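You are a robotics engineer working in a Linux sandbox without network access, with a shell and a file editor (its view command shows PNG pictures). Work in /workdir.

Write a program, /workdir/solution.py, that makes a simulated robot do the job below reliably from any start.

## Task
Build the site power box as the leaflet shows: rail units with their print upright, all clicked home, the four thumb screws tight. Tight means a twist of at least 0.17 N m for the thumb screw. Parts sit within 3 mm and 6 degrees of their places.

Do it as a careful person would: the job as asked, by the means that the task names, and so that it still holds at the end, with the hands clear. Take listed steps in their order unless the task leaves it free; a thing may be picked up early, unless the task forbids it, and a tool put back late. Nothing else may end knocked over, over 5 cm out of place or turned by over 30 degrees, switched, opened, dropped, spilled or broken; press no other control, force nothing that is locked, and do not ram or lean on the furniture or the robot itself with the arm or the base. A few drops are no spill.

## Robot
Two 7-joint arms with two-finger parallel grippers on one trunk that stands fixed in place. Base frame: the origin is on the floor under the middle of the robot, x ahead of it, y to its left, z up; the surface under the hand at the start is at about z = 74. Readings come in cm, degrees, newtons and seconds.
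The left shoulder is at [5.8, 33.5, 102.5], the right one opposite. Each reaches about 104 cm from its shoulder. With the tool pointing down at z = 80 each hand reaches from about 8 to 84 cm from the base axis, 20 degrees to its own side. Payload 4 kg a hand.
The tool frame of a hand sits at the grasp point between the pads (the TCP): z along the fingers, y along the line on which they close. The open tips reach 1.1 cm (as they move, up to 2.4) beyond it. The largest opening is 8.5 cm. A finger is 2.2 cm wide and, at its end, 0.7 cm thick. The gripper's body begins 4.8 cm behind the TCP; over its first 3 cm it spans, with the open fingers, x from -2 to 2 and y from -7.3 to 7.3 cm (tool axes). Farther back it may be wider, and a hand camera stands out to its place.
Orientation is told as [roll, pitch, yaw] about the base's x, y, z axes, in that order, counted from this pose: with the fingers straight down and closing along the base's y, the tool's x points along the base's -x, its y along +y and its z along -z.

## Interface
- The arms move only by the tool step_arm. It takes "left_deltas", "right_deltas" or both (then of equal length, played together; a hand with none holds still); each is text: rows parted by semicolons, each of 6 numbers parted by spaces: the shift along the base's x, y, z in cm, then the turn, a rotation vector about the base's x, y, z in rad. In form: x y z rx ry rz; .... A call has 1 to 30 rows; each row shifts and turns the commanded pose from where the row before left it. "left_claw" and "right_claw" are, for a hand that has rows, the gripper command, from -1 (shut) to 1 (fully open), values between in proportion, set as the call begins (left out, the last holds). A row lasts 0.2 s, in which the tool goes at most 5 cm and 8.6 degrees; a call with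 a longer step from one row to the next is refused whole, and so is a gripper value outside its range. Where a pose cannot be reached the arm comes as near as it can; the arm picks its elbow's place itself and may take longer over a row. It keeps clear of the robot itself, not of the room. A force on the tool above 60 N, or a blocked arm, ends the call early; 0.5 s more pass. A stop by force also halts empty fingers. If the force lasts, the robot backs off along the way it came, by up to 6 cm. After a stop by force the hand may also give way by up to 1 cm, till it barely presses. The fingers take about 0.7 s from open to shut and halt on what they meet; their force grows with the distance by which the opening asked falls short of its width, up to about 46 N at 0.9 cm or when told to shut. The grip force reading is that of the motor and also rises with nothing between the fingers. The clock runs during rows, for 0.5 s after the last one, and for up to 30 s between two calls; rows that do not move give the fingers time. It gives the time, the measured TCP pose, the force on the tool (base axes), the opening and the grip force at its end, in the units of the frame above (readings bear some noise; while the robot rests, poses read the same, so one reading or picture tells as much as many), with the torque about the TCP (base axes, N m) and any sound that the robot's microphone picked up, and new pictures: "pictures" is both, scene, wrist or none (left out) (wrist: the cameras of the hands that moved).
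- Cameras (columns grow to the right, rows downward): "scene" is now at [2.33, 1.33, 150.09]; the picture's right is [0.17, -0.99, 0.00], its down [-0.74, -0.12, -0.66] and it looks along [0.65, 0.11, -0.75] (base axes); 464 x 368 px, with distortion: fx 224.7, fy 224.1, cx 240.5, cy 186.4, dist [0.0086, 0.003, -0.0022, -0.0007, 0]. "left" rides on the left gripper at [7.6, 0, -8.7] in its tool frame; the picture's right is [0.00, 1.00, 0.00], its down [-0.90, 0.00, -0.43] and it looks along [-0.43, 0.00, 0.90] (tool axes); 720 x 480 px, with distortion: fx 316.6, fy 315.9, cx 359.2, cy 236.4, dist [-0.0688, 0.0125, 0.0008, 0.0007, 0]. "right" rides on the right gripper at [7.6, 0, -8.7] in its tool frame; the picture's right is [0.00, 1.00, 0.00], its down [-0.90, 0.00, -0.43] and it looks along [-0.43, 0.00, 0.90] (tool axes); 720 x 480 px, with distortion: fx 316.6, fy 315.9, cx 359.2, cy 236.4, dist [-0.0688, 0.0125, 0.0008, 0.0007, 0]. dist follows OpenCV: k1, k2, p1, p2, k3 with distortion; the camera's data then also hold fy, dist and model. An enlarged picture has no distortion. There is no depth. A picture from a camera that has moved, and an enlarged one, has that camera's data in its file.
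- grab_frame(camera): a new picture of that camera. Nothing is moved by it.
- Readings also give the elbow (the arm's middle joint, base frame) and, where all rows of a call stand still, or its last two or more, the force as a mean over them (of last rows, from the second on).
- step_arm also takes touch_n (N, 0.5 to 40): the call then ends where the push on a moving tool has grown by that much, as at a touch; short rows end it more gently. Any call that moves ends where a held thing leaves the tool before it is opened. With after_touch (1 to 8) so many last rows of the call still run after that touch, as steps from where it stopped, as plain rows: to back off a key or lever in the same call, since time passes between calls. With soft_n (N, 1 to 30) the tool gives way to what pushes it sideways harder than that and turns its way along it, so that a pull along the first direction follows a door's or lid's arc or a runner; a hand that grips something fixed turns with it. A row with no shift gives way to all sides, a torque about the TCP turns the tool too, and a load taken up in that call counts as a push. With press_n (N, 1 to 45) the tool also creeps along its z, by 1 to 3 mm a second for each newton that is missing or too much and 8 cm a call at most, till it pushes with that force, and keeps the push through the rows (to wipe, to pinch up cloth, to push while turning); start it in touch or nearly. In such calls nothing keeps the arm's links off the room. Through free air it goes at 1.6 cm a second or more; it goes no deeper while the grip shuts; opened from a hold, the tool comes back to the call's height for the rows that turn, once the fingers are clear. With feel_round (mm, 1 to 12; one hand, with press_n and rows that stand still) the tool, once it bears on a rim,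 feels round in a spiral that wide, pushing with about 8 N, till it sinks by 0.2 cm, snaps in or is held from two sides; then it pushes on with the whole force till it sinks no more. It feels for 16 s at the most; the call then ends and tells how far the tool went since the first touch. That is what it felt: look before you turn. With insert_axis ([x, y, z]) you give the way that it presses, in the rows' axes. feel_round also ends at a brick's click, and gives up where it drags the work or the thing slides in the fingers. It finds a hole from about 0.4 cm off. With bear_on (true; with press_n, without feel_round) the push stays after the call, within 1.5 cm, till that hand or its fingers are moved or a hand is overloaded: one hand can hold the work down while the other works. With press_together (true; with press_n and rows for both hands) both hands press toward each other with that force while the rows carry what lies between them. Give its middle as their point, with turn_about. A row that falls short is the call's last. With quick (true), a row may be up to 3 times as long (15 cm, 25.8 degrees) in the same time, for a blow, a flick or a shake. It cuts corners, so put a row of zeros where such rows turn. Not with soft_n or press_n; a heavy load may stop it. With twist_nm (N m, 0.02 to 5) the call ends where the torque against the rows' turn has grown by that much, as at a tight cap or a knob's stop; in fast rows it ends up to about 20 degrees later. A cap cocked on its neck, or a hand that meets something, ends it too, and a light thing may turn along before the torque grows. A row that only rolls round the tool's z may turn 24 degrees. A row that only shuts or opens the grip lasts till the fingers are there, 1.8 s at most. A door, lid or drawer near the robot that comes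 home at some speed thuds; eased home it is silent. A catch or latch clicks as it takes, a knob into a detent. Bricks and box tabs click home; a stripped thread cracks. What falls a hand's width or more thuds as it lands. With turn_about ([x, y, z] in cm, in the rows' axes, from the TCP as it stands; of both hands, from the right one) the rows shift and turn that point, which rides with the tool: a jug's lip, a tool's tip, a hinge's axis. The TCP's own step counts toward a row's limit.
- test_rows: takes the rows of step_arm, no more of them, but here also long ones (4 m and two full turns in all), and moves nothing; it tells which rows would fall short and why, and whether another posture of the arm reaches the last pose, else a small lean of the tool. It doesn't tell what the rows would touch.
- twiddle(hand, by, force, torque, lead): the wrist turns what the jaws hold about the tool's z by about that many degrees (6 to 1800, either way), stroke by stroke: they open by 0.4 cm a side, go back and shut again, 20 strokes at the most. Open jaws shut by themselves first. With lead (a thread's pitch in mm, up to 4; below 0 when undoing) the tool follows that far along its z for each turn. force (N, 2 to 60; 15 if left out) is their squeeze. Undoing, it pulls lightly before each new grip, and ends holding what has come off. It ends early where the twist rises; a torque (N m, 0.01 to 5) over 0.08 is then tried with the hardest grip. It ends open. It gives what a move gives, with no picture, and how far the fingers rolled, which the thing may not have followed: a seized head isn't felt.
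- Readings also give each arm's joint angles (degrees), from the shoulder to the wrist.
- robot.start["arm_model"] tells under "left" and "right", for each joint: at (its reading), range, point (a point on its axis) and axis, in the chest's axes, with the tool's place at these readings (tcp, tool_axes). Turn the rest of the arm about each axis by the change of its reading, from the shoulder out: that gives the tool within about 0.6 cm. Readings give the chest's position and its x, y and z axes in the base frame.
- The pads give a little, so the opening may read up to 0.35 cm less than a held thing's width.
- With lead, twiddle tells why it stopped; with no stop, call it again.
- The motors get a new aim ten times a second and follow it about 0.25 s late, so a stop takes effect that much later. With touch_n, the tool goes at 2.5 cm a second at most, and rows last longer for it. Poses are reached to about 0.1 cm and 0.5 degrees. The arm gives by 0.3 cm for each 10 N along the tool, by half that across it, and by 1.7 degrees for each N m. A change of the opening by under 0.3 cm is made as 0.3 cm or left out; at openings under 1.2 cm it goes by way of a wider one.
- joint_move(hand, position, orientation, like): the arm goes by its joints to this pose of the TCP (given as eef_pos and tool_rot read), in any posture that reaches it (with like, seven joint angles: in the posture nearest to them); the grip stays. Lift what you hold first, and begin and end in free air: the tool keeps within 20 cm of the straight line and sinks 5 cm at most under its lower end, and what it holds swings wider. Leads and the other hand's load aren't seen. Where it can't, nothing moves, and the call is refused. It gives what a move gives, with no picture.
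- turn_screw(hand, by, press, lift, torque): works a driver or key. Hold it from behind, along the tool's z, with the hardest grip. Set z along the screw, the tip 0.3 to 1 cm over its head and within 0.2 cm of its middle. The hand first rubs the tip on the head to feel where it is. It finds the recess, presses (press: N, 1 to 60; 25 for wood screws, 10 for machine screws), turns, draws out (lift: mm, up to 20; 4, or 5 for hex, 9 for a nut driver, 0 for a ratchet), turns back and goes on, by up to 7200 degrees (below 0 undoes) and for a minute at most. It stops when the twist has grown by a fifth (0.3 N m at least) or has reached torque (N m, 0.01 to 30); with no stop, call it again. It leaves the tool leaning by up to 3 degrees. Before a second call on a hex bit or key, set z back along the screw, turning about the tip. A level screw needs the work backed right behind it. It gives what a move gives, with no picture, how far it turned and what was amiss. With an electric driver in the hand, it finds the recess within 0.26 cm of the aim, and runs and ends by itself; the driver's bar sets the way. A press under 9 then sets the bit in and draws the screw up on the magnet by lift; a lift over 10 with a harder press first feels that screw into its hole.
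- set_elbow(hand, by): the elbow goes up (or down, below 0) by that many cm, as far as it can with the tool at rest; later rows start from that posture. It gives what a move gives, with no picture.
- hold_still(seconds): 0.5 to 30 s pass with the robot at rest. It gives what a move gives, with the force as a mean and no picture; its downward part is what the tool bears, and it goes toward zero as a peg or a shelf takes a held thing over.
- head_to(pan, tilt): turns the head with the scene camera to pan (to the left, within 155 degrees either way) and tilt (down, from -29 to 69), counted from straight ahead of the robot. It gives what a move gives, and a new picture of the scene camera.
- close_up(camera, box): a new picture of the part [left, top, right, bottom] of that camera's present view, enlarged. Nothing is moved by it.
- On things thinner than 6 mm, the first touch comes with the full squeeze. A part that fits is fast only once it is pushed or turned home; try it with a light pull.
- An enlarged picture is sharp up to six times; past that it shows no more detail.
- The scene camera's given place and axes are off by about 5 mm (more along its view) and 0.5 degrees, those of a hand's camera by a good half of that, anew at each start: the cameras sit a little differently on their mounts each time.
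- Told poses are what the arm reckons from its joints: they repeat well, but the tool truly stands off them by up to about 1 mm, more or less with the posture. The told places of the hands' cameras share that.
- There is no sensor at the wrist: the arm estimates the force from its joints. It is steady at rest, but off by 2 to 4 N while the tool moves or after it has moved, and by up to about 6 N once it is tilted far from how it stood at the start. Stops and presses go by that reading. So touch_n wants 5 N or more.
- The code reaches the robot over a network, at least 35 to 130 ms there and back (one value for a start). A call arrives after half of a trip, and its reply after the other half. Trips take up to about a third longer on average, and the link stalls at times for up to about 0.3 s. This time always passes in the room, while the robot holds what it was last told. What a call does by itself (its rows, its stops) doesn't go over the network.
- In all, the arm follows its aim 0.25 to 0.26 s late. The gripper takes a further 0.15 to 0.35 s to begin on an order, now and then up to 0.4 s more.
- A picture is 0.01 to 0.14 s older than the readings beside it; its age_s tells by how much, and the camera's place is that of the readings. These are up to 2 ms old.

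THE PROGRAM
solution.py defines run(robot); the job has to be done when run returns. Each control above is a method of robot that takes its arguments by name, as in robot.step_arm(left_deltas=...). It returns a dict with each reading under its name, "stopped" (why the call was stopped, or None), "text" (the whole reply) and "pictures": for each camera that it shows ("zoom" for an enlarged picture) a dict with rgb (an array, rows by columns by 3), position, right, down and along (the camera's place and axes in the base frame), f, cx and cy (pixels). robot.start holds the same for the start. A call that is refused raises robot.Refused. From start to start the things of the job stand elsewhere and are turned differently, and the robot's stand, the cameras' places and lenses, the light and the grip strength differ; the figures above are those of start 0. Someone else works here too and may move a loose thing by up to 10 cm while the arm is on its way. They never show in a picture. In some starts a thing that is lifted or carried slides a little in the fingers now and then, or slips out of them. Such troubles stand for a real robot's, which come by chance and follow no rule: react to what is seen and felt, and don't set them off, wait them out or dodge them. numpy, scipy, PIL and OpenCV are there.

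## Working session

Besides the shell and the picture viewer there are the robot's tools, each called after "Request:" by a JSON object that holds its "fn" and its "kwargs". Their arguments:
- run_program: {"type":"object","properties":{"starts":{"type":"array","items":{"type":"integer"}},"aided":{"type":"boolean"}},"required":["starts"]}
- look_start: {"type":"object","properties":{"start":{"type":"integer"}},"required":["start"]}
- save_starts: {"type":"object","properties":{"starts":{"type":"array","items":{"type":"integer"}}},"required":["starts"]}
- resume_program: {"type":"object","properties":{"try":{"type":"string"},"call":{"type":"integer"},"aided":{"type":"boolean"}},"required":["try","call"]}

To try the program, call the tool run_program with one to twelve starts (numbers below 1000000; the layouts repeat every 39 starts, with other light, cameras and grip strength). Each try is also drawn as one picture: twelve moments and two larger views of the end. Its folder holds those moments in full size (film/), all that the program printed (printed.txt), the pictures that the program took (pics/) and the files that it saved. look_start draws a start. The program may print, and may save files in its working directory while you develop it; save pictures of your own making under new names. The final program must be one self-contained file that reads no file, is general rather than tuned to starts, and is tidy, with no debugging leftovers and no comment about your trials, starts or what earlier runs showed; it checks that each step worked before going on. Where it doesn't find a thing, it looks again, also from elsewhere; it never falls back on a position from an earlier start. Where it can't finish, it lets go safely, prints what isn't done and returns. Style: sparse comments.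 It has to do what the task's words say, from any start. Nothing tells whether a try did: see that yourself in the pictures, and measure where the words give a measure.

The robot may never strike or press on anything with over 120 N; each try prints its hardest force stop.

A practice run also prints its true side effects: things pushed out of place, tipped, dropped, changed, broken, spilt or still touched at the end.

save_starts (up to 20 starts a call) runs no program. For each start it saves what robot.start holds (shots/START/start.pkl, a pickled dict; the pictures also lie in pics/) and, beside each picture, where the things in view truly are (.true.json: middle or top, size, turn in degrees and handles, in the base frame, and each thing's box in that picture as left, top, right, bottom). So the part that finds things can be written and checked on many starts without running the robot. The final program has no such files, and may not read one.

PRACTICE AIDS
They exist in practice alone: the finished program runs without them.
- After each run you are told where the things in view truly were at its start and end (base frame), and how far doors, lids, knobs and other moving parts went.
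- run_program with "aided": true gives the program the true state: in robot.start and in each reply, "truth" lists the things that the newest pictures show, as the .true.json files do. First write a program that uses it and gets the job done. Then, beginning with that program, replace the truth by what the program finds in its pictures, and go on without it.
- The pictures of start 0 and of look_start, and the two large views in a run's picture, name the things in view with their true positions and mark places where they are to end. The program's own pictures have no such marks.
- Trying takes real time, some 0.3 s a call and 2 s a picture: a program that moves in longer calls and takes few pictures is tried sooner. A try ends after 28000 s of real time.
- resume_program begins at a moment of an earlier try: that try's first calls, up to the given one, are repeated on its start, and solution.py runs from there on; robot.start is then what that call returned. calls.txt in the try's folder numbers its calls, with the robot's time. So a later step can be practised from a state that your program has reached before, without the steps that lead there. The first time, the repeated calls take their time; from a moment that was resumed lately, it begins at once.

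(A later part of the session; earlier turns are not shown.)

```bash
cd /workdir && cat src/40_arm.py src/50_plan.py
```

```text
# ---------------------------------------------------------------- arms

class Kinematics:
    UPPER, FORE = 42.08, 31.43
    SWIVELS = np.arange(-45.0, 61.0, 15.0)

    def __init__(self, start, hand):
        model = start["arm_model"][hand]
        points = np.array(model["point"]) + start["chest position"]
        self.side = 1 if hand == "left" else -1
        self.signs = np.array([-self.side, 1, self.side, 1, self.side, 1, self.side])
        self.shoulder = np.r_[points[0, :2], points[1, 2]]
        self.hand = np.linalg.norm(np.subtract(model["tcp"], model["point"][5]))
        self.limits = np.array(model["range"])
        self.flange = np.eye(3)
        self.flange = self.chain(model["at"])[0][:3, :3].T @ np.array(model["tool_axes"]).T

    def chain(self, joints):
        """Tool pose, and each joint's axis and place."""
        frame, place, axes, places = np.eye(3), self.shoulder, [], []
        for k, length in enumerate((0, 0, self.UPPER, 0, self.FORE, 0, self.hand)):
            axes.append(self.signs[k] * frame[:, 1 if k % 2 else 2])
            places.append(place)
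            frame = frame @ turn("y" if k % 2 else "z", self.signs[k] * joints[k])
            place = place + length * frame[:, 2]
        return pose(place, frame @ self.flange), np.array(axes), np.array(places)

    def margin(self, joints):
        return np.minimum(joints - self.limits[:, 0], self.limits[:, 1] - joints)

    def solve(self, tools):
        """The best elbow-up posture for each tool pose, and its strain (inf when out of reach)."""
        wrist = backed(tools, self.hand)[..., None, :3, 3]
        length = np.linalg.norm(wrist - self.shoulder, axis=-1, keepdims=True)
        out = (wrist - self.shoulder) / length
        along = (self.UPPER ** 2 - self.FORE ** 2 + length ** 2) / (2 * length)
        aside, swivel = unit(np.cross(Z, out)), np.radians(self.SWIVELS)[:, None]
        bend = np.cos(swivel) * np.cross(out, aside) + self.side * np.sin(swivel) * aside
        elbow = along * out + np.sqrt(np.maximum(self.UPPER ** 2 - along ** 2, 0)) * bend

        def polar(v):
            return np.degrees(np.arctan2(v[..., 1], v[..., 0])), np.degrees(np.arccos(np.clip(unit(v)[..., 2], -1, 1)))

        j1, j2 = polar(elbow)
        behind = np.sum(elbow[..., :2] * out[..., :2], -1) < 0
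        j1, j2 = np.where(behind, j1 - 180 * np.sign(j1), j1), np.where(behind, -j2, j2)
        frame = turn("z", j1) @ turn("y", j2)
        j3, j4 = polar(np.einsum("...ji,...j->...i", frame, length * out - elbow))
        rest = np.swapaxes(frame @ turn("z", j3) @ turn("y", j4), -1, -2) @ tools[..., None, :3, :3] @ self.flange.T
        j5, j6 = polar(rest[..., 2])
        j7 = np.degrees(np.arctan2(rest[..., 2, 1], -rest[..., 2, 0]))
        joints = np.stack([j1, j2, j3, j4, j5, j6, j7], -1) * self.signs
        margin = self.margin(joints)[..., [0, 1, 2, 4, 5, 6]].min(-1)
        slack, outward = self.UPPER + self.FORE - length[..., 0], wrist[..., 1] * self.side
        strain = (((self.SWIVELS - 7) / 35) ** 2 + (np.maximum(30 - margin, 0) / 12) ** 2 + (np.maximum(30 - j6, 0) / 12) ** 2
                  + (np.maximum(np.abs(j5) - j6 - 20, 0) / 40) ** 2
                  + (np.maximum(5 - slack, 0) / 2) ** 2 + (np.maximum(j4 - 115, 0) / 12) ** 2 + (np.minimum(outward + 8, 0) / 12) ** 2)
        in_the_way = (wrist[..., 0] < 24) & (outward < 45) | (wrist[..., 0] < 12) | (outward < -27)
        strain[(margin < 6) | (slack < 0.8) | (j4 > 136) | (j6 < 10) | in_the_way] = np.inf
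        best = strain.argmin(-1)[..., None]
        return np.take_along_axis(joints, best[..., None], -2)[..., 0, :], np.take_along_axis(strain, best, -1)[..., 0]

    def strain(self, tools):
        return self.solve(tools)[1]

    def follow(self, joints, path):
        """The posture after following a path with the least joint motion, or None if a joint runs out."""
        joints = np.array(joints, float)
        for goal in path:
            for _ in range(3):
                tool, axes, places = self.chain(joints)
                jacobian = np.r_[np.cross(axes, tool[:3, 3] - places).T / 100, axes.T]
                error = np.r_[(goal[:3, 3] - tool[:3, 3]) / 100, rotvec(goal[:3, :3] @ tool[:3, :3].T)]
                joints += np.degrees(jacobian.T @ np.linalg.solve(jacobian @ jacobian.T + 1e-5 * np.eye(6), error))
            if self.margin(joints).min() < 2 or np.linalg.norm(error) > 0.005:
                return None
        return joints


def glide(a, b, step=4.8, extra_turns=0, pivot=0.0):
    """Poses from a to b. The point pivot cm behind the tool goes straight; the roll may go the long way round."""
    a, b = backed(a, pivot), backed(b, pivot)
    swing = rotvec(aligning(a[:3, 2], b[:3, 2]))
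    roll = heading((spin(swing) @ a[:3, :3]).T @ b[:3, :3]) + 360 * extra_turns
    n = int(np.ceil(max(distance(a, b), np.hypot(np.degrees(np.linalg.norm(swing)), roll) * 4.8 / 8.3, 1e-3) / step))
    t = np.arange(1, n + 1)[:, None] / n
    return list(backed(pose(a[:3, 3] + t * (b[:3, 3] - a[:3, 3]), spin(t * swing) @ a[:3, :3] @ turn("z", t[:, 0] * roll)), -pivot))


def arch(path, lacking):
    """The lowest arch over a path that gives each pose the height it lacks, in steps as long as a row allows."""
    path = np.array(path)
    heights = path[:, 2, 3] + np.maximum(lacking, 0)
    along = np.arange(len(path))
    points = np.r_[np.c_[along, heights], [[0, 0], [along[-1], 0]]]
    knots = np.sort([k for k in ConvexHull(points).vertices if k < len(path)])
    path[:, 2, 3] = np.interp(along, knots, heights[knots])
    dense = [path[0]] + [at for a, b in zip(path, path[1:]) for at in glide(a, b, 1.0)]
    kept = dense[:1]
    for at, following in zip(dense[1:], dense[2:]):
        if distance(kept[-1], following) > 4.9 or angle(kept[-1], following) > 8.4:
            kept.append(at)
    return kept + dense[-1:]


class Arm:
    def __init__(self, robot, name, readings):
        self.robot, self.name, self.readings = robot, name, readings
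        self.kinematics, self.camera = Kinematics(robot.start, name), Camera()
        self.aim, self.trail, self.opening = self.tool, self.tool, WIDEST
        self.mount = inv(self.tool) @ camera_pose(robot.start["pictures"][name])
        self.held = self.hold = self.grasp = None
        self.clicks = 0

    def reading(self, key):
        return np.array(self.readings[f"{self.name}_{key}"], float)

    @property
    def tool(self):
        return pose(self.reading("eef_pos"), Rotation.from_euler("xyz", self.reading("tool_rot"), degrees=True).as_matrix() @ DOWN)

    @property
    def gap(self):
        return float(self.reading("finger_gap"))

    @property
    def emptied(self):
        return self.held is not None and self.gap < self.grasp.width - self.grasp.slack - 0.05

    @property
    def bulk(self):
        """Points all over the hand and what it holds."""
        points = box_points(sum(hand_boxes(min(self.gap, self.opening), max(self.gap, self.opening)), []), 2.5)
        return np.vstack([points, apply(self.hold, bulk_points(self.held.kind))]) if self.held else points

    def call(self, control, **arguments):
        try:
            reply = getattr(self.robot, control)(**arguments)
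        except self.robot.Refused as refusal:
            raise Failed(f"{control} was refused: {refusal}") from refusal
        self.readings.update(reply)
        # A neighbour that is pushed aside pops loose and snaps back, which must not pass for the held part's click.
        self.clicks += sum(line.count("snap") - line.count("pop") for line in reply["text"].splitlines() if "heard" in line)
        return reply

    def run(self, path, opening=None, **options):
        """Plays tool poses as rows and returns the last reply."""
        if opening is not None:
            self.opening = opening
            options[f"{self.name}_claw"] = float(np.clip(2 * opening / WIDEST - 1, -1, 1))
        for first in range(0, len(path), 30):
            steps = list(itertools.pairwise([self.aim] + path[first:first + 30]))
            rows = [np.r_[b[:3, 3] - a[:3, 3], rotvec(b[:3, :3] @ a[:3, :3].T)] for a, b in steps]
            text = ";".join(" ".join(f"{v:.5f}" for v in row) for row in rows)
            reply = self.call("step_arm", **{f"{self.name}_deltas": text}, **options)
            self.trail, self.aim = self.aim, steps[-1][1]
            if reply["stopped"]:
                way = np.array([at for a, b in steps for at in [a] + glide(a, b, 0.05)])
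                self.aim = way[np.argmin(distance(way, self.tool) + angle(way, self.tool) / 10)]
                break
        return reply

    def line(self, goal, step=4.8, **options):
        return self.run(glide(self.aim, goal, step), **options)

    def grip(self, opening):
        return self.run([self.aim], opening=opening)

    def swing(self, goal):
        joints = self.kinematics.solve(goal)[0]
        euler = Rotation.from_matrix(goal[:3, :3] @ DOWN).as_euler("xyz", degrees=True)
        self.call("joint_move", hand=self.name, position=goal[:3, 3].tolist(), orientation=euler.tolist(), like=joints.round(1).tolist())
        self.aim = goal

    def picture(self, box, shadow=0.25):
        reply = self.call("close_up", camera=self.name, box=list(box))
        return Picture(reply["pictures"]["zoom"], self.camera, self.tool, self.gap, shadow)

    def lower(self, goal, force, near, step=2.0):
        """Goes toward goal until the hand is near it or is stopped twice at one place."""
        stop = None
        while self.line(goal, step, touch_n=force)["stopped"] and not self.emptied and distance(self.tool, goal) > near:
            if stop is not None and distance(stop, self.tool) < 0.3:
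                break
            stop = self.tool
        return distance(self.tool, goal) <= near and not self.emptied

    def over(self, line, relief):
        """The rows' poses for a line of poses, lifted where the relief is in the way."""
        path = arch(line, relief.lacking(np.array(line), self.bulk, 3))
        return (glide(line[0], path[0], 3.0) if distance(line[0], path[0]) > 0.1 else []) + path[1:]

    def route(self, start, joints, goal, relief, then):
        """The shortest path over the relief to a pose above goal from which the arm can go on, best without folding the wrist over."""
        paths = [self.over([start] + glide(start, goal, 1.5, extra_turns, self.kinematics.hand), relief) for extra_turns in (0, 1, -1)]
        folding = None
        for path in sorted(paths, key=len):
            reached = self.kinematics.follow(joints, path + [goal, *then])
            if reached is not None and self.comfortable(reached):
                if reached[5] > 0:
                    return path
                folding = folding or path
        return folding

    def within_reach(self, *tools):
        """The first of the poses that can be reached, drawn toward the shoulder as far as need be."""
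        inward = unit((self.kinematics.shoulder - tools[0][:3, 3]) * (1, 1, 0))
        tools = np.concatenate([pose(np.outer([0, 1.5, 3, 4.5], inward)) @ tool for tool in tools])
        return tools[np.argmax(np.isfinite(self.kinematics.strain(tools)))]

    def comfortable(self, joints):
        elbow_up = self.kinematics.chain(joints)[2][3, 2] > self.kinematics.shoulder[2] + 2
        mirrored = joints[1] < -30 or joints[5] < -45
        return self.kinematics.margin(joints).min() > 4 and elbow_up and abs(joints[2]) < 125 and (self.held is not None or not mirrored)

    def travel(self, goal, relief, then=(), opening=None):
        """Goes to goal, or as far above it as the relief asks."""
        self.opening = self.opening if opening is None else opening
        for remedy in (None, self.detour, self.unwind):
            if remedy:
                remedy(goal, relief, then)
            path = self.route(self.aim, self.reading("joint angles"), goal, relief, then)
            if path is not None:
                self.free(path + path[-1:], opening)
                self.aim = self.tool
                if distance(self.aim, path[-1]) < 1 and angle(self.aim, path[-1]) < 3:
                    return
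        raise Failed(f"the {self.name} arm finds no way")

    def free(self, path, opening=None):
        """Plays a path on which nothing should be met or lost."""
        stopped = self.run(path, opening)["stopped"]
        if stopped or self.emptied:
            raise Failed(f"the {self.name} arm was interrupted: {stopped or 'its load slipped'}")

    def hubs(self, like, relief, height=101):
        """Easy poses that are turned much like the given one, the best first."""
        level = pose((0, 0, 0), aligning(like[:3, 2], -Z) @ like[:3, :3])
        turns = np.concatenate([yawed([0, -20, 20]) @ level, pose(rotation=like[None, :3, :3])])
        places = grid([42, 50, 58], self.kinematics.side * np.array([5, 20, 35, 50]), [height])
        hubs = (pose(places)[:, None] @ turns).reshape(-1, 4, 4)
        costs = self.kinematics.strain(hubs) + distance(hubs, like) / 20 + angle(hubs, like) / 40
        costs += relief.brink(hubs) / 4 if self.held else hubs[:, 0, 3] / 8
        return hubs[np.argsort(costs)[:np.isfinite(costs).sum()]]

    def springboards(self, goal, relief, then, height=101):
        """Hubs from which goal can be reached in their best posture, each with its path."""
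        paths = ((hub, self.route(hub, self.kinematics.solve(hub)[0], goal, relief, then)) for hub in self.hubs(goal, relief, height)[:16])
        return list(itertools.islice(((hub, path) for hub, path in paths if path), 7))

    def detour(self, goal, relief, then):
        """Goes to a low hub from which goal can be reached, if there is one."""
        for hub, onward in self.springboards(goal, relief, then, 88):
            if path := self.route(self.aim, self.reading("joint angles"), hub, relief, [*onward, goal, *then]):
                return self.free(path + path[-1:])

    def unwind(self, goal, relief, then):
        """Takes a fresh posture, high above the table, from which goal can be reached."""
        fresh = self.springboards(goal, relief, then)
        if not fresh:
            raise Failed(f"the {self.name} arm finds no way")
        inward = pose((42, self.kinematics.side * np.clip(self.aim[1, 3] * self.kinematics.side, 15, 50), 101), self.aim[:3, :3])
        joints = self.reading("joint angles")
        paths = (self.route(self.aim, joints, hub, relief, ()) for hub in [*self.hubs(self.aim, relief)[:6], inward])
        self.free(next(filter(None, paths), None) or glide(self.aim, raised(self.aim, max(0, 101 - self.aim[2, 3]))))
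        for hub, _ in fresh:
            with suppress(Failed):
                return self.swing(hub)


# ---------------------------------------------------------------- planning

ELBOW_ROOM = 14


class Move(NamedTuple):
    """Take a thing with an arm and a grasp, and put it at a place: in an anchor's frame, on the table, or (None) wherever it can go."""
< truncated lines 280-357 >
....kind), 2)
        sideways = np.degrees(np.arccos(-(at @ self.grasps.tools @ self.arms[0].mount)[:, 2, 2]))
        unseen = (np.maximum(sideways - 55, 0) / 12) ** 2
        if self.kind is SCREW:
            return self.costs(at, wanted, lift) + unseen + 1.5 * (sideways < 28)
        return self.costs(at, wanted, lift, 18, 31 + 15 * self.bold) + unseen

    def cheapest(self, costs, place, anchor=None):
        arm, grasp = np.unravel_index(costs.argmin(), costs.shape)
        return Move(costs[arm, grasp], self.thing, self.arms[arm], self.grasps[grasp], place, anchor)

    def direct(self):
        wanted = self.leading(self.taking, 4) if self.kind is SCREW else np.isfinite(self.taking).any(0)
        places = self.seat @ self.kind.same
        return min((self.cheapest(self.taking + self.seating(place, wanted), place, self.scene.case) for place in places), key=lambda m: m.cost)

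    def onward(self, rest):
        """For each arm and grasp: the cost of the move after the thing has been put down in a rest."""
        if upright(rest) or self.kind is SCREW:
            wanted = np.abs((rest @ self.grasps.tools)[:, 2, 1]) < 0.2
            return np.min([self.seating(place, wanted) for place in self.seat @ self.kind.same], 0) + self.grasps.costs
        tools = self.kind.rests[0] @ self.grasps.tools
        return np.tile(np.where(tilt(tools) < self.steepest, (tilt(tools) / 45) ** 2 + self.grasps.costs, np.inf), (len(self.arms), 1))

    def free_spots(self, rest, near, spots=None, away=None):
        """Poses on the table with room around them, and what each costs, the handiest first."""
        case = self.scene.case.former if self.scene.case.pose is None else self.scene.case.pose
        if spots is None:
            places = grid(*[middle + np.arange(7 - half, half - 7, 3.5) for middle, half in zip(self.scene.table, TABLE_HALF)], [0])
            spots = (pose(places)[:, None] @ yawed(heading(case) + np.arange(0, 360, 30)) @ rest).reshape(-1, 4, 4)
        points = apply(spots, bulk_points(self.kind))
        free, roomy = [self.relief.under(points, k).max(1) < TABLE_Z + Relief.MARGINS[k] + 0.05 for k in (2, 3)]
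        extra = (distance(spots, near) + distance(spots, case)) / 30 + 1.5 * ~roomy + self.relief.brink(spots) / 4
        if away is not None:
            free &= distance(spots[:, None], away).min(1) > ELBOW_ROOM + 2 + self.kind.shape.radius
        nearest = np.flatnonzero(free)[np.argsort(extra[free])][:1500]
        return spots[nearest], extra[nearest]

    @cached_property
    def stowing(self):
        """For each grasp: the least penalty with which it lets the thing be put down."""
        bare, least = Relief(self.scene.table, []), np.full(len(self.grasps), 25.0)
        for rest, penalty in self.kind.ways_down:
            tools = rest @ self.grasps.tools
            chosen = np.flatnonzero((tilt(tools) < 66) & (least > penalty))
            least[chosen[has_room(tools[chosen], self.grasps.widths[chosen], self.grasps.openings[chosen], bare, -0.1)]] = penalty
        return least

    def stow(self, arm):
        """Where an arm can set down what it holds, if need be as it hangs from the hand, so that it is best taken again."""
        hanging = self.kind.lowered(pose(rotation=DOWN) @ arm.hold)
        hanging = raised(hanging, max(0, TABLE_Z + 0.3 + fingertip(arm.grasp.width) - (hanging @ inv(arm.hold))[2, 3]))
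        best = Move(np.inf, self.thing)
        for rest, penalty in [*self.kind.ways_down, (hanging, 25)]:
            spots, extra = self.free_spots(rest, arm.aim)
            tools = spots @ inv(arm.hold)
            costs = extra + penalty + arm.kinematics.strain(raised(tools, 3)) + (tilt(tools) / 45) ** 2 + angle(arm.aim, tools) / 60
            handy = np.argsort(costs)[:100]
            for k in handy[(tilt(tools[handy]) < 70) & has_room(tools[handy], arm.grasp.width, arm.grasp.opening, self.relief, 0.1)][::7]:
                if costs[k] < best.cost - 3:
                    again = self.costs(spots[k] if penalty > 4 else self.kind.settled(spots[k])) + self.grasps.costs + self.stowing
                    best = min(best, Move(costs[k] + min(again.min(), 25), self.thing, arm, arm.grasp, spots[k]), key=lambda m: m.cost)
        if best.arm is None:
            raise Failed(f"there is no room for the {self.kind.name}")
        return best

    def sound(self, rest):
        """The grasps that keep the fingers level and off the table when the thing is in a rest."""
        tips = backed(rest @ self.grasps.tools, -fingertip(self.grasps.widths))
        lowest = tips[:, 2, 3] - 1.1 * np.abs(tips[:, 2, 0]) + self.leeway
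        return (tilt(tips) < self.steepest) & (np.abs(tips[:, 2, 1]) < 0.2) & (lowest > TABLE_Z + Relief.MARGINS[0])

    def via(self, rest, spots=None, away=None):
        """The best move to a free spot on the table from which the thing can go on."""
        onward = self.onward(rest)
        spots, extra = self.free_spots(rest, self.thing.pose, spots, away)
        if upright(rest):
            extra = extra + angle(spots[:, None], self.scene.case.pose @ self.kind.same).min(1) / 120
        legs, hopes = [], extra
        for costs in (self.taking, onward):
            costs = np.where(self.sound(rest), costs, np.inf)
            legs.append((costs, self.leading(costs, 8)))
            hope = np.full(len(spots), np.inf)
            for k, arm in enumerate(self.arms):
                best = np.flatnonzero(self.leading(costs[k:k + 1], 1))
                best = best[np.argsort(costs[k, best])[:8]]
                if len(best) and len(spots):
                    there = raised(spots[:, None] @ self.grasps.tools[best], 4)
                    hope = np.minimum(hope, (arm.kinematics.strain(there) + (tilt(there) / 45) ** 2 + costs[k, best]).min(1))
            hopes = hopes + hope
        best = Move(np.inf, self.thing)
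        for k in np.argsort(hopes)[:120]:
            if hopes[k] > best.cost - 0.3 or not np.isfinite(hopes[k]):
                break
            first, second = [costs + self.costs(spots[k], wanted) for costs, wanted in legs]
            best = min(best, self.cheapest(first + second.min() + extra[k], spots[k]), key=lambda m: m.cost)
        return best

    def pinch(self):
        """Lifts the thing out by any nip that there is room for."""
        if not (pinches := pinches_of(self.thing)):
            return None
        self.grasps, itself = Grasps(pinches), Relief(self.scene.table, self.thing.parts)
        passing = has_room(self.thing.pose @ self.grasps.tools, self.grasps.openings, self.grasps.openings, itself)
        return self.cheapest(np.where(passing, self.taking + self.stowing / 2.5, np.inf), None)

    def drag(self):
        """Slides the thing under the shut fingertips to the nearest spot at which it can be taken; an upended screw topples as it goes."""
        thing, yaws = self.thing, heading(self.scene.case.pose) + np.arange(0, 360, 30)
        corners = apply(thing.pose, self.kind.shape.corners)
        top = corners[corners[:, 2] > corners[:, 2].max() - 0.05].mean(0)
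        yaw, lean, shift = grid(yaws, spaced(-67.5, 67.5, 7.5), [0, -0.7, 0.7]).T
        tips = top + turn("z", yaw) @ X * shift[:, None] + np.outer(1.1 * np.abs(np.sin(np.radians(lean))), Z)
        tools = backed(pose(tips, turn("z", yaw) @ turn("y", lean) @ DOWN), fingertip(0))
        awkward = np.abs(lean) / 10 + 10 * np.abs(np.sin(np.radians(lean)) * (shift + np.sign(lean)))
        skin = self.kind.shape.surface(250)[0]
        skin = skin[self.relief.under(apply(thing.pose, skin), 0) < apply(thing.pose, skin)[:, 2] + 0.2]
        for length in (4,) if thing.upended else (3, 6, 10, 15, 21):
            moves = []
            for towards in turn("z", yaws):
                way = pose(np.outer(spaced(0, length, 1.0), towards @ X))
                on_table = np.all(np.abs(apply(way[-1], top)[:2] - self.scene.table) < TABLE_HALF - 6)
                if on_table and self.relief.lacking(way[-1 if self.leeway > 0.2 else 1:] @ thing.pose, skin, 0).max() < 0.3:
                    paths, there = way[:, None] @ tools, way[-1] @ thing.pose
                    clear = has_room(paths.reshape(-1, 4, 4), 0.0, 0.0, self.relief, self.leeway).reshape(len(way), -1).all(0)
                    efforts = np.where(clear, [arm.kinematics.strain(paths).max(0) + awkward for arm in self.arms], np.inf)
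                    arm, k = np.unravel_index(efforts.argmin(), efforts.shape)
                    if np.isfinite(efforts[arm, k]):
                        lying = pose((top + 2 * towards @ X) * (1, 1, 0), towards @ turn("z", 180)) @ SCREW.rests[1]
                        onward = min(self.costs(lying).min(), 30) if thing.upended else self.costs(there).min()
                        touch = Grasp(inv(thing.pose) @ tools[k], 0.0, 0.0, 0.0, -1)
                        moves.append(Move(efforts[arm, k] + onward, thing, self.arms[arm], touch, there))
            if moves and np.isfinite((best := min(moves, key=lambda m: m.cost)).cost):
                return best
        return Move(np.inf, thing)

    def move(self, earlier=None):
        """Straight to the seat if that can be done well, else by way of the table."""
        thing, kind = self.thing, self.kind
        if thing.upended:
            return self.drag()
        direct = self.direct() if thing.pose[2, 2] > 0.2 or kind is SCREW else Move(np.inf, thing)
        if direct.cost < 12 + 4 * thing.handled and (thing.oriented or not thing.astray):
            return direct
        if earlier is not None and earlier.anchor is None and earlier.place is not None and earlier.grasp.width:
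            again = self.via(kind.settled(earlier.place), earlier.place[None])
            if again.cost < earlier.cost + 2:
                return again
        moves = [direct._replace(cost=direct.cost + 10 * (not thing.oriented))] + ([] if kind is SCREW else [self.via(kind.rests[0])])
        if min(m.cost for m in moves) > 28 and (thing.astray or kind is BUSBAR):
            moves.append(self.cheapest(self.taking + 25 + self.stowing / 2.5, None))
        elif min(m.cost for m in moves) > 28 and not upright(thing.pose):
            moves.append(self.via(kind.lowered(thing.pose)))
        return min(moves, key=lambda m: m.cost)


def clearing_move(scene, arms, thing, seat, leeway):
    """A move that takes away a neighbour which is in the way of a thing or of its seat, or None."""
    def possible(without):
        return np.isfinite(Planner(scene, arms, thing, seat, *without, leeway=leeway).move().cost)

    ends = np.array([thing.pose, scene.case.pose @ seat])
    gaps = {t: distance(ends, t.pose).min() - t.kind.shape.radius for t in scene.known if t is not thing and t.kind.holds}
    near = [t for t in sorted(gaps, key=gaps.get)[:5] if gaps[t] < ELBOW_ROOM]
    if possible(near):
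        for neighbour in [n for n in near if not possible([t for t in near if t is not n])] or near:
            kind = neighbour.kind
            planner = Planner(scene, arms, neighbour, pose(dict(STEPS)[kind]), leeway=leeway)
            for rest in [kind.rests[0]] * (kind is not SCREW) + [kind.lowered(neighbour.pose)]:
                move = planner.via(rest, away=ends)
                if np.isfinite(move.cost):
                    return move


def next_move(scene, arms, things, seat, earlier=None):
    """The best next move for one of several like things; failing that, one that clears a neighbour away, or pinches or drags a thing free."""
    def choices():
        for leeway in (0.0, 0.1):
            yield [Planner(scene, arms, thing, seat, leeway=leeway).move(earlier) for thing in things]
            yield from ([clearing_move(scene, arms, thing, seat, leeway)] for thing in things)
        yield [Planner(scene, arms, thing, seat).pinch() for thing in things if len(thing.shunned) < 3]
        yield [Planner(scene, arms, thing, seat).drag() for thing in things if thing.handled < 4]
        yield [Planner(scene, arms, thing, seat, leeway=0.3).move(earlier) for thing in things]
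        yield [Planner(scene, arms, thing, seat, leeway=0.3).pinch() for thing in things]
        for leeway in (0.0, 0.45):
            yield [Planner(scene, arms, thing, seat, leeway=leeway).drag() for thing in things]

    for moves in choices():
        if moves := [move for move in moves if move and np.isfinite(move.cost)]:
            return min(moves, key=lambda m: m.cost)
    raise Failed(f"no way to take the {things[0].kind.name}")


def meeting(scene, giver, taker):
    """Where a busbar held edgeways is handed over, with each hand leaning to its own side, and the taker's grasp."""
    relief, held_at, choices = scene.relief(), inv(giver.hold)[0, 3], []
    turns = pose(rotation=(turn("z", [0, 25, -25, 180, 155, 205])[:, None] @ turn("x", [45, -45])).reshape(-1, 3, 3))
    places = (pose(grid(spaced(45, 70, 5), spaced(-15, 15, 5), [TABLE_Z + 13]))[:, None] @ turns).reshape(-1, 4, 4)
    for flip in (0, 180):
        tips = pose((held_at - np.copysign(5.8, held_at), 0, 0.6), turn("z", flip) @ DOWN)
        grasp, costs = Grasp(backed(tips, fingertip(1.0)), 1.0, 2.6, 0.0, -1), relief.brink(places) / 4
        for arm, tools in ((giver, places @ inv(giver.hold)), (taker, places @ grasp.tool)):
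            fine = (tools[:, 1, 2] * arm.kinematics.side < 0) & (tilt(tools) < 60) & (relief.lacking(tools, arm.bulk, 3) < 0)
            costs = costs + np.where(fine, arm.kinematics.strain(tools), np.inf)
        choices.append((costs.min(), places[costs.argmin()], grasp))
    cost, place, grasp = min(choices, key=lambda choice: choice[0])
    if not np.isfinite(cost):
        raise Failed("the hands cannot meet")
    return place, grasp


def best_stroke(scene, arms, screw, seat):
    """An arm and its clockwise stroke about a standing screw, as tool poses in the case's frame; the hand leans if it must."""
    relief, choices = Relief(scene.table, scene.parts(screw)), []
    for arm, lean, height in itertools.product(arms, (0, 15, -15, 30, -30, 45, -45), (2.8, 3.1, 3.4)):
        turns = turn("z", np.arange(0, -540, -7.5)) @ turn("y", lean) @ DOWN
        local = backed(pose(apply(seat, (height + SCREW_TRAVEL) * Z), turns), fingertip(SCREW_HEAD) - 0.8)
        tools = scene.case.pose @ local
        strain = np.maximum(arm.kinematics.strain(tools), arm.kinematics.strain(raised(tools, 4)))
        for level, points in enumerate(hand_points(SCREW_HEAD + 0.8, SCREW_HEAD + 1)):
            strain[relief.lacking(tools, points, level) > 0] = np.inf
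        for count in (7, 10, 13, 19, 25):
            costs = np.lib.stride_tricks.sliding_window_view(strain, count).max(1) + 70 / count + abs(lean) / 12 + 3 * height
            choices.append((costs.min() + (arm is not arms[0]), arm, local[costs.argmin():][:count:1 if lean else 3]))
    cost, arm, stroke = min(choices, key=lambda choice: choice[0])
    if not np.isfinite(cost):
        raise Failed("a thumb screw is out of reach")
    return arm, stroke
```

```bash
cd /workdir && cat src/15_parts.py
```

```text
# ---------------------------------------------------------------- the parts

BOTH = (-1, 1)
FLOOR, RIM = 0.6, 5.4
RIBS = -11.7 + np.r_[0, 4, 8 + 2.2 * np.arange(8)]
RAIL_Y, POCKET_Y, BUSBAR_Y = 4.2, -5.4, -0.7
POCKETS = (-7.6, 0, 7.6)
SCREW_HEAD, SCREW_SINK, SCREW_TRAVEL, SCREW_TURN = 2.2, 0.8, 0.6, 2160
BOSSES = [(13.3 * a, 8.0 * b) for a, b in ((-1, -1), (1, 1), (1, -1), (-1, 1))]


def case_solids():
    wall = (FLOOR, RIM)
    solids = [block("black", 14.5, (8.83 * k, 9.2 * k), wall) for k in BOTH]
    solids += [block("black", (-14.5, -14.13), (1.4 * k, 9.2 * k), wall) for k in BOTH]
    solids += [block("black", (14.13, 14.5), 9.2, wall), block("black", (-14.5, -14.13), 1.4, (FLOOR, 2.0))]
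    solids += [block("floor", 14.5, 9.2, (0, FLOOR)), block("steel", 11.7, (RAIL_Y - 1.72, RAIL_Y + 1.72), (FLOOR, 1.1))]
    solids += [drum("black", [(FLOOR, 0.8), (RIM, 0.8)], x, y, 16) for x, y in BOSSES]
    solids += [block("black", (x - 0.15, x + 0.15), (RAIL_Y - 2.4, RAIL_Y + 2.4), (FLOOR, 1.65), top=0.08) for x in RIBS]
    for x, k in itertools.product(POCKETS, BOTH):
        solids += [block("black", (x + 2.05 * k, x + 2.35 * k), (POCKET_Y - 2.05, POCKET_Y + 2.05), (FLOOR, 1.58), top=0.08),
                   block("black", (x - 2.35, x + 2.35), (POCKET_Y + 1.75 * k, POCKET_Y + 2.05 * k), (FLOOR, 1.58), top=0.08)]
    for k in BOTH:
        solids.append(block("black", (7.62 * k, 7.88 * k), (BUSBAR_Y - 0.8, BUSBAR_Y + 0.8), (FLOOR, 1.97)))
        solids += [block("black", (6.4 * k, 7.7 * k), (BUSBAR_Y + 0.55 * j, BUSBAR_Y + 0.8 * j), (FLOOR, 1.97)) for j in BOTH]
    return solids


def cover_solids():
    through = (0.49, 0.91)
    solids = [slab("yellow", 14.5, 9.2, [(0.5, 0.7), (0.9, 0.7)]), block(None, 11.65, (RAIL_Y - 2.37, RAIL_Y + 2.37), through)]
    solids += [drum(None, [(z, 2.31) for z in through], x, POCKET_Y) for x in POCKETS]
    solids += [disc("black", 0.37, 0.9, x, y) for x, y in BOSSES]
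    solids.append(block("black", 4.9, (-1.77, -0.43), (3.1, 4.3), top=0.12, bottom=0.12))
    for k in BOTH:
        solids += [block("black", (4.0 * k, 4.9 * k), (-1.7, -0.5), (0.9, 3.3)), block("black", 10, (8.5 * k, 8.78 * k), (0, 0.5)),
                   block("yellow", (12.26 * k, 12.56 * k), (RAIL_Y - 1.5, RAIL_Y + 1.5), (0.9, 1.4))]
        solids += [block("yellow", (7.5 * k, 10 * k), (RAIL_Y + 2.77 * j, RAIL_Y + 3.07 * j), (0.9, 1.4)) for j in BOTH]
    return solids


def unit_solids(colour, half, lever=None, dot=None):
    solids = [block(colour, half, 4, (0.55, 4.4)), block(colour, half, 2.25, (4.4, 6), top=0.15)]
    solids += [block(colour, half, (1.8 * k, 4 * k), (0, 0.55), bottom=0.17) for k in BOTH]
    if lever:
        return solids + [block(lever, half - 0.3, (-1.17, -0.32), (6, 6.8), top=0.1)]
    return solids + [drum(dot, [(6, 0.38), (6.08, 0.33)], y=-0.8, sides=12)]


def outlet_solids(colour):
    return [drum(colour, [(4.6, 2.18), (7.55, 2.18), (7.8, 1.98)], sides=32),
            slab(colour, 2.7, 2.7, [(4.05, 0.17), (4.13, 0.25), (4.52, 0.25), (4.6, 0.17)]),
            block("slate", 2, 1.7, (0, 4.05), bottom=0.2), disc("black", 0.36, 7.8, y=-0.86),
            *[disc("black", 0.26, 7.8, 0.77 * k, 0.47) for k in BOTH]]


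def gland_solids():
    solids = [block("white", 0.25, 1.34, (0, 3.4))]
    for k in BOTH:
        outward = pose((0, 0, 1.7), turn("y", 90 * k))
        solids += [block("white", (0.25 * k, 0.6 * k), 1.9, (0, 3.4)), moved(disc("black", 0.6, 1.7), outward),
                   moved(drum("white", [(0.6, 1.3), (1.4, 1.3), (1.7, 1.0)], sides=6), outward)]
    return solids


def busbar_solids():
    return [block("copper", 7.2, 0.4, (1.8, 2.7)), block("black", 7.5, 0.5, (0, 1.8))]


def screw_solids():
    return [drum("steel", [(2.4, 0.95), (2.55, 1.1), (3.65, 1.1), (3.8, 0.95)]),
            drum("steel", [(1.4, 0.66), (2.4, 0.66)], sides=16), drum("steel", [(0, 0.25), (1.4, 0.25)], sides=12)]


def leaflet_solids():
    sheet = np.array([(x, y, z) for x in span(21) for y, z in ((0, 0), (14, 26.6), (14.3, 26.6), (0.3, 0))])
    return [("paper", sheet), block("floor", 21, (0.3, 19), (0, 0.2))]


def strip_solids():
    return [block("wood", 8.45, 1.4, (0, 1.6))]


def upright(at):
    return bool(at[2, 2] > 0.9)


class Hold(NamedTuple):
    """Two opposite faces, across the y axis of a frame in the part, and the leans about y from which to take them."""
    width: float
    x: float
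    z: tuple
    frame: np.ndarray = np.eye(4)
    leans: tuple = (0, 45)
    cost: float = 0.0


class Kind:
    """A sort of thing: its shape, how it may lie, the turns that leave its outline alike or all of it the same, and its holds.

    Let go at one of the righting turns about its x axis, it ends as good as upright."""

    def __init__(self, name, solids, lying=(), alike=(0,), same=(0,), holds=(), spare=(), righting=(), colour=None, plainness=1.0):
        self.name, self.solids, self.lying, self.holds, self.spare, self.plainness = name, solids, lying, holds, spare, plainness
        self.righting = pose(rotation=turn("x", righting))
        self.alike, self.same, self.unmarked = yawed(alike), yawed(same), len(alike) <= len(same)
        self.colour = MATERIALS.index(colour or solids[0][0])
        self.marks = [MATERIALS.index(solids[-1][0])]

    @cached_property
    def shape(self):
        return Shape(self.solids)

    @cached_property
    def rests(self):
        """Poses on the table, upright first, with the middle over the origin."""
        return np.array([self.lowered(pose(rotation=turn(*way))) for way in [("x", 0), *self.lying]])

    @property
    def usual_rests(self):
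        """A screw does not stand on its tip, and seldom lies tipped down onto it."""
        return self.rests[1:3] if self is SCREW else self.rests

    @property
    def all_rests(self):
        return (self.usual_rests[:, None] @ self.alike).reshape(-1, 4, 4)

    @cached_property
    def stances(self):
        """Every pose in which it can stand on the table without toppling."""
        found = []
        for normal in np.unique(ConvexHull(self.shape.corners).equations[:, :3].round(4), axis=0):
            at = self.lowered(pose(rotation=aligning(unit(normal), -Z)))
            corners = np.float32(apply(at, self.shape.corners))
            if cv2.pointPolygonTest(cv2.convexHull(corners[corners[:, 2] < TABLE_Z + 0.01, :2]), (0, 0), True) > 0.45:
                found.append(at)
        return found

    @cached_property
    def ways_down(self):
        """The poses in which it can be left on the table, each with a penalty."""
        ways = [(rest, 2 * (not upright(rest))) for rest in self.all_rests] + [(self.lowered(at), 4) for at in self.righting]
        return ways + [(stance, 15 - 8 * stance[2, 2]) for stance in self.stances if self is not SCREW]

    def lowered(self, at):
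        """A pose turned alike, with the middle over the origin and the lowest corner on the table."""
        x, y, _ = at[:3, :3] @ self.shape.centre
        return pose((-x, -y, TABLE_Z - (self.shape.corners @ at[2, :3]).min()), at[:3, :3])

    def at_rest(self, at):
        return angle(self.settled(at), at) < 7 and abs(apply(self.settled(at), self.shape.centre) - apply(at, self.shape.centre))[2] < 0.45

    def settled(self, at):
        """The nearest pose in which it rests on the table."""
        rests = (self.rests[:, None] @ self.alike[:2]).reshape(-1, 4, 4)
        rest = rests[np.argmax(rests[:, 2, :3] @ at[2, :3])]
        relative = at[:3, :3] @ rest[:3, :3].T
        degrees = np.degrees(np.arctan2(relative[1, 0] - relative[0, 1], relative[0, 0] + relative[1, 1]))
        return pose(apply(at, self.shape.centre) * (1, 1, 0), turn("z", degrees)) @ rest


def rail_unit(name, colour, half, **mark):
    ends = [pose((0, 0, 2.2), turn("x", 90 * k)) for k in BOTH]
    holds = [Hold(4.5, half, (4.4, 5.85), leans=(0, 90)), Hold(8.0, half, (1.5, 4.4), leans=(30, 135), cost=3.5),
             *[Hold(4.4, half, (2.35, 3.85), end, (45, 135), 1.0) for end in ends]]
    spare = [*[Hold(4.4, half, (2.35, 3.85), end, (0, 30), 1.0) for end in ends], *[Hold(2 * half, 2, (1.5, 4), end @ yawed(90)) for end in ends],
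             Hold(2 * half, 2.25, (3.5, 6), yawed(90), cost=1.0), Hold(2 * half, 4, (-3, -0.55), pose(rotation=DOWN) @ yawed(90))]
    return Kind(name, unit_solids(colour, half, **mark), [("y", 90)], (0, 180), holds=holds, spare=spare)


def outlet(name, colour):
    holds, spare = [Hold(4.36, 0.4, (4.6, 7.55), yawed(d), (0, 30 if d % 90 else 90)) for d in range(0, 180, 30)], []
    for width, half, frame in ((3.4, 2, yawed(0)), (4, 1.7, yawed(90))):
        holds.append(Hold(width, half, (1.2, 4.0), frame, (75, 135), 0.5))
        spare += [Hold(width, half, (-2.5, 0), frame @ pose(rotation=DOWN), (0, 30)), Hold(5.4, 2.4, (4.05, 4.6), frame, (45, 135), 2.0)]
    return Kind(name, outlet_solids(colour), [("y", 80), ("x", 76)], (0, 180, 90, 270), holds=holds, spare=spare)


def lengthwise(askew):
    """A hold on the two ends of a screw that lies too near a wall for the fingers to pass beside it."""
    frame = pose((0, 0, 1.9), turn("y", -90)) @ yawed(90 + askew) @ pose((askew / 60, -0.13 * bool(askew), 0))
    return Hold(4.0 if askew else 3.8, 0.3, (-0.5, -0.25), frame, cost=abs(askew) / 10)


CASE = Kind("case", case_solids(), colour="floor")
LEAFLET = Kind("leaflet", leaflet_solids(), plainness=0.6)
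STRIP = Kind("screw holder", strip_solids(), alike=(0, 180), same=(0, 180))
GLAND = Kind("cable gland", gland_solids(), alike=(0, 180), same=(0, 180), righting=[180],
             holds=[Hold(3.4, 0.8, (0.9, 2.5), yawed(90))],
             spare=[Hold(3.4, 0.8, (0.9, 2.5), yawed(90), (60, 135)), Hold(3.8, 0.6, (0.2, 3.2), leans=(0, 135), cost=1.0),
                    *[Hold(2.25, 0.6, (0.7, 1.5), pose((0, 0, 1.7), turn("y", 90 * k)) @ yawed(d), (0, 30), 2.0)
                      for k in BOTH for d in (0, 60, 120)]])
BUSBAR = Kind("busbar", busbar_solids(), [("x", 90)], (0, 180), (0, 180),
              [Hold(1.0, 7, (0.2, 1.8)), Hold(0.8, 7, (1.8, 2.7), cost=1.0)],
              [Hold(2.75, 7, (-0.4, 0.4), pose((0, 0, 1.35), turn("x", 90 * k)), (0, 0), 2.0) for k in BOTH], plainness=0.75)
MAIN = rail_unit("main switch", "red", 1.8, lever="black")
TRIP = rail_unit("earth leakage trip", "grey", 1.8, lever="blue")
SURGE = rail_unit("surge arrester", "orange", 0.9, dot="green")
LAMP = rail_unit("supply lamp", "black", 0.9, dot="red")
BREAKER = rail_unit("circuit breaker", "white", 0.9, lever="black")
NEUTRAL = rail_unit("neutral block", "blue", 0.9, dot="brass")
EARTH = rail_unit("earth block", "green", 0.9, dot="brass")
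RAIL_UNITS = [MAIN, TRIP, SURGE, LAMP, BREAKER, BREAKER, BREAKER, NEUTRAL, EARTH]
YELLOW_OUTLET, BLUE_OUTLET = outlet("yellow outlet", "yellow"), outlet("blue outlet", "blue")
OUTLETS = [YELLOW_OUTLET, BLUE_OUTLET, BLUE_OUTLET]
COVER = Kind("cover", cover_solids(), holds=[Hold(1.34, 3.5, (3.2, 4.2), pose((0, -1.1, 0)))])
SCREW = Kind("thumb screw", screw_solids(), [("y", 90), ("y", 180), ("y", 72)], same=range(0, 360, 30), plainness=0.8,
             holds=[Hold(SCREW_HEAD, 0.35, (2.5, 3.7), yawed(d), (0, 30 if d else 135)) for d in range(0, 180, 30)],
             spare=[lengthwise(d) for d in (0, 8, -8, 16, -16, 28, -28)])
WINDOW = Kind("window", [block("glass", 12.2, 2.7, (0, 2.4))], alike=(0, 180), same=(0, 180), holds=[Hold(5.4, 11, (0.2, 2.4))],
              righting=[45, -45], plainness=0.8)

# The leaflet's order, with each part's place in the case.
STEPS = [(GLAND, (-14.315, 0, 2.0)), (BUSBAR, (0, BUSBAR_Y, FLOOR)),
         *[(kind, (x, RAIL_Y, FLOOR)) for kind, x in zip(RAIL_UNITS, (RIBS[1:] + RIBS[:-1]) / 2)],
         *[(kind, (x, POCKET_Y, FLOOR)) for kind, x in zip(OUTLETS, POCKETS)],
         (COVER, (0, 0, RIM - 0.5)), *[(SCREW, (x, y, RIM - 1.0)) for x, y in BOSSES], (WINDOW, (0, RAIL_Y, RIM + 0.4))]


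class Thing:
    """One thing. It is astray when it does not simply rest on the table, and lost when it has no pose."""

    def __init__(self, kind, at=None):
        self.kind, self.pose, self.seated, self.oriented = kind, at, [], kind.unmarked
        self.former = self.last = None
        self.astray, self.trust, self.handled, self.toppled, self.shunned = False, 1, 0, 0, []

    def put(self, at):
        self.pose = min(at @ self.kind.same, key=lambda twin: twin[2, 0]) if self.astray else self.kind.settled(at)

    def copy(self, at):
        twin = copy.copy(self)
        twin.pose = at
        return twin

    @property
    def parts(self):
        return [(self.kind.shape, self.pose)] + [(kind.shape, self.pose @ seat) for kind, seat in self.seated]

    @property
    def centre(self):
        return apply(self.pose, self.kind.shape.centre)

    @property
    def upended(self):
        """Whether it is a screw that stands on its head on the table."""
        return self.kind is SCREW and not self.astray and bool(self.pose[2, 2] < -0.9)

    def overlaps(self, other):
        """Whether a good part of the smaller thing lies over or under the larger one."""
        small, large = sorted((self, other), key=lambda thing: thing.kind.shape.radius)
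        outline = cv2.convexHull(np.float32(apply(large.pose, large.kind.shape.corners)[:, :2]))
        points = apply(small.pose, small.kind.shape.surface(250)[0][:80])[:, :2]
        return np.mean([cv2.pointPolygonTest(outline, point.tolist(), True) > 0.1 for point in points]) > 0.22


def fingertip(gap):
    """How far the tips reach beyond the tool's origin."""
    return np.sqrt(5.75 ** 2 - (gap / 2 - 0.57) ** 2) - 3.3


def hand_boxes(shut, opening):
    """The room that the gripper takes between two gaps, in its tool frame: fingertips, links and body."""
    tip, root, inner, outer = fingertip(shut), fingertip(opening), shut / 2, opening / 2
    tips = [box for k in BOTH for box in ((1.1, (k * inner, k * (outer + 0.7)), (root - 3.75, tip)),
                                          (0.75, (k * outer, k * (outer + 1.3)), (root - 3.9, tip - 0.65)))]
    links = [(1.6, (k * (inner + 0.2), k * (outer + 3.3)), (root - 6, tip - 3.8)) for k in BOTH] + [(2, 6.1 + 0.16 * opening, (-9.5, -4.8))]
    body = [(3.8, 3.8, (-20, -10)), ((-5.4, -3), 1.6, (-12, -8.2)), ((3.5, 9.8), 1.6, (-12, -8.2)),
            ((3.5, 8), 4.7, (-17, -14)), (4.8, 4.8, (-36, -20))]
    return tips, links, body


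def box_points(boxes, step):
    """Points over the faces of boxes."""
    found = []
    for box in boxes:
        points = grid(*[spaced(*span(side), step) for side in box])
        found.append(points[((points == points.min(0)) | (points == points.max(0))).any(1)])
    return np.vstack(found)


@lru_cache(64)
def finger_shape(gap):
    tips, links, _ = hand_boxes(gap, gap)
    return Shape([block("black", *[np.add(span(side), (-0.1, 0.1)) for side in box]) for box in tips + links])
```

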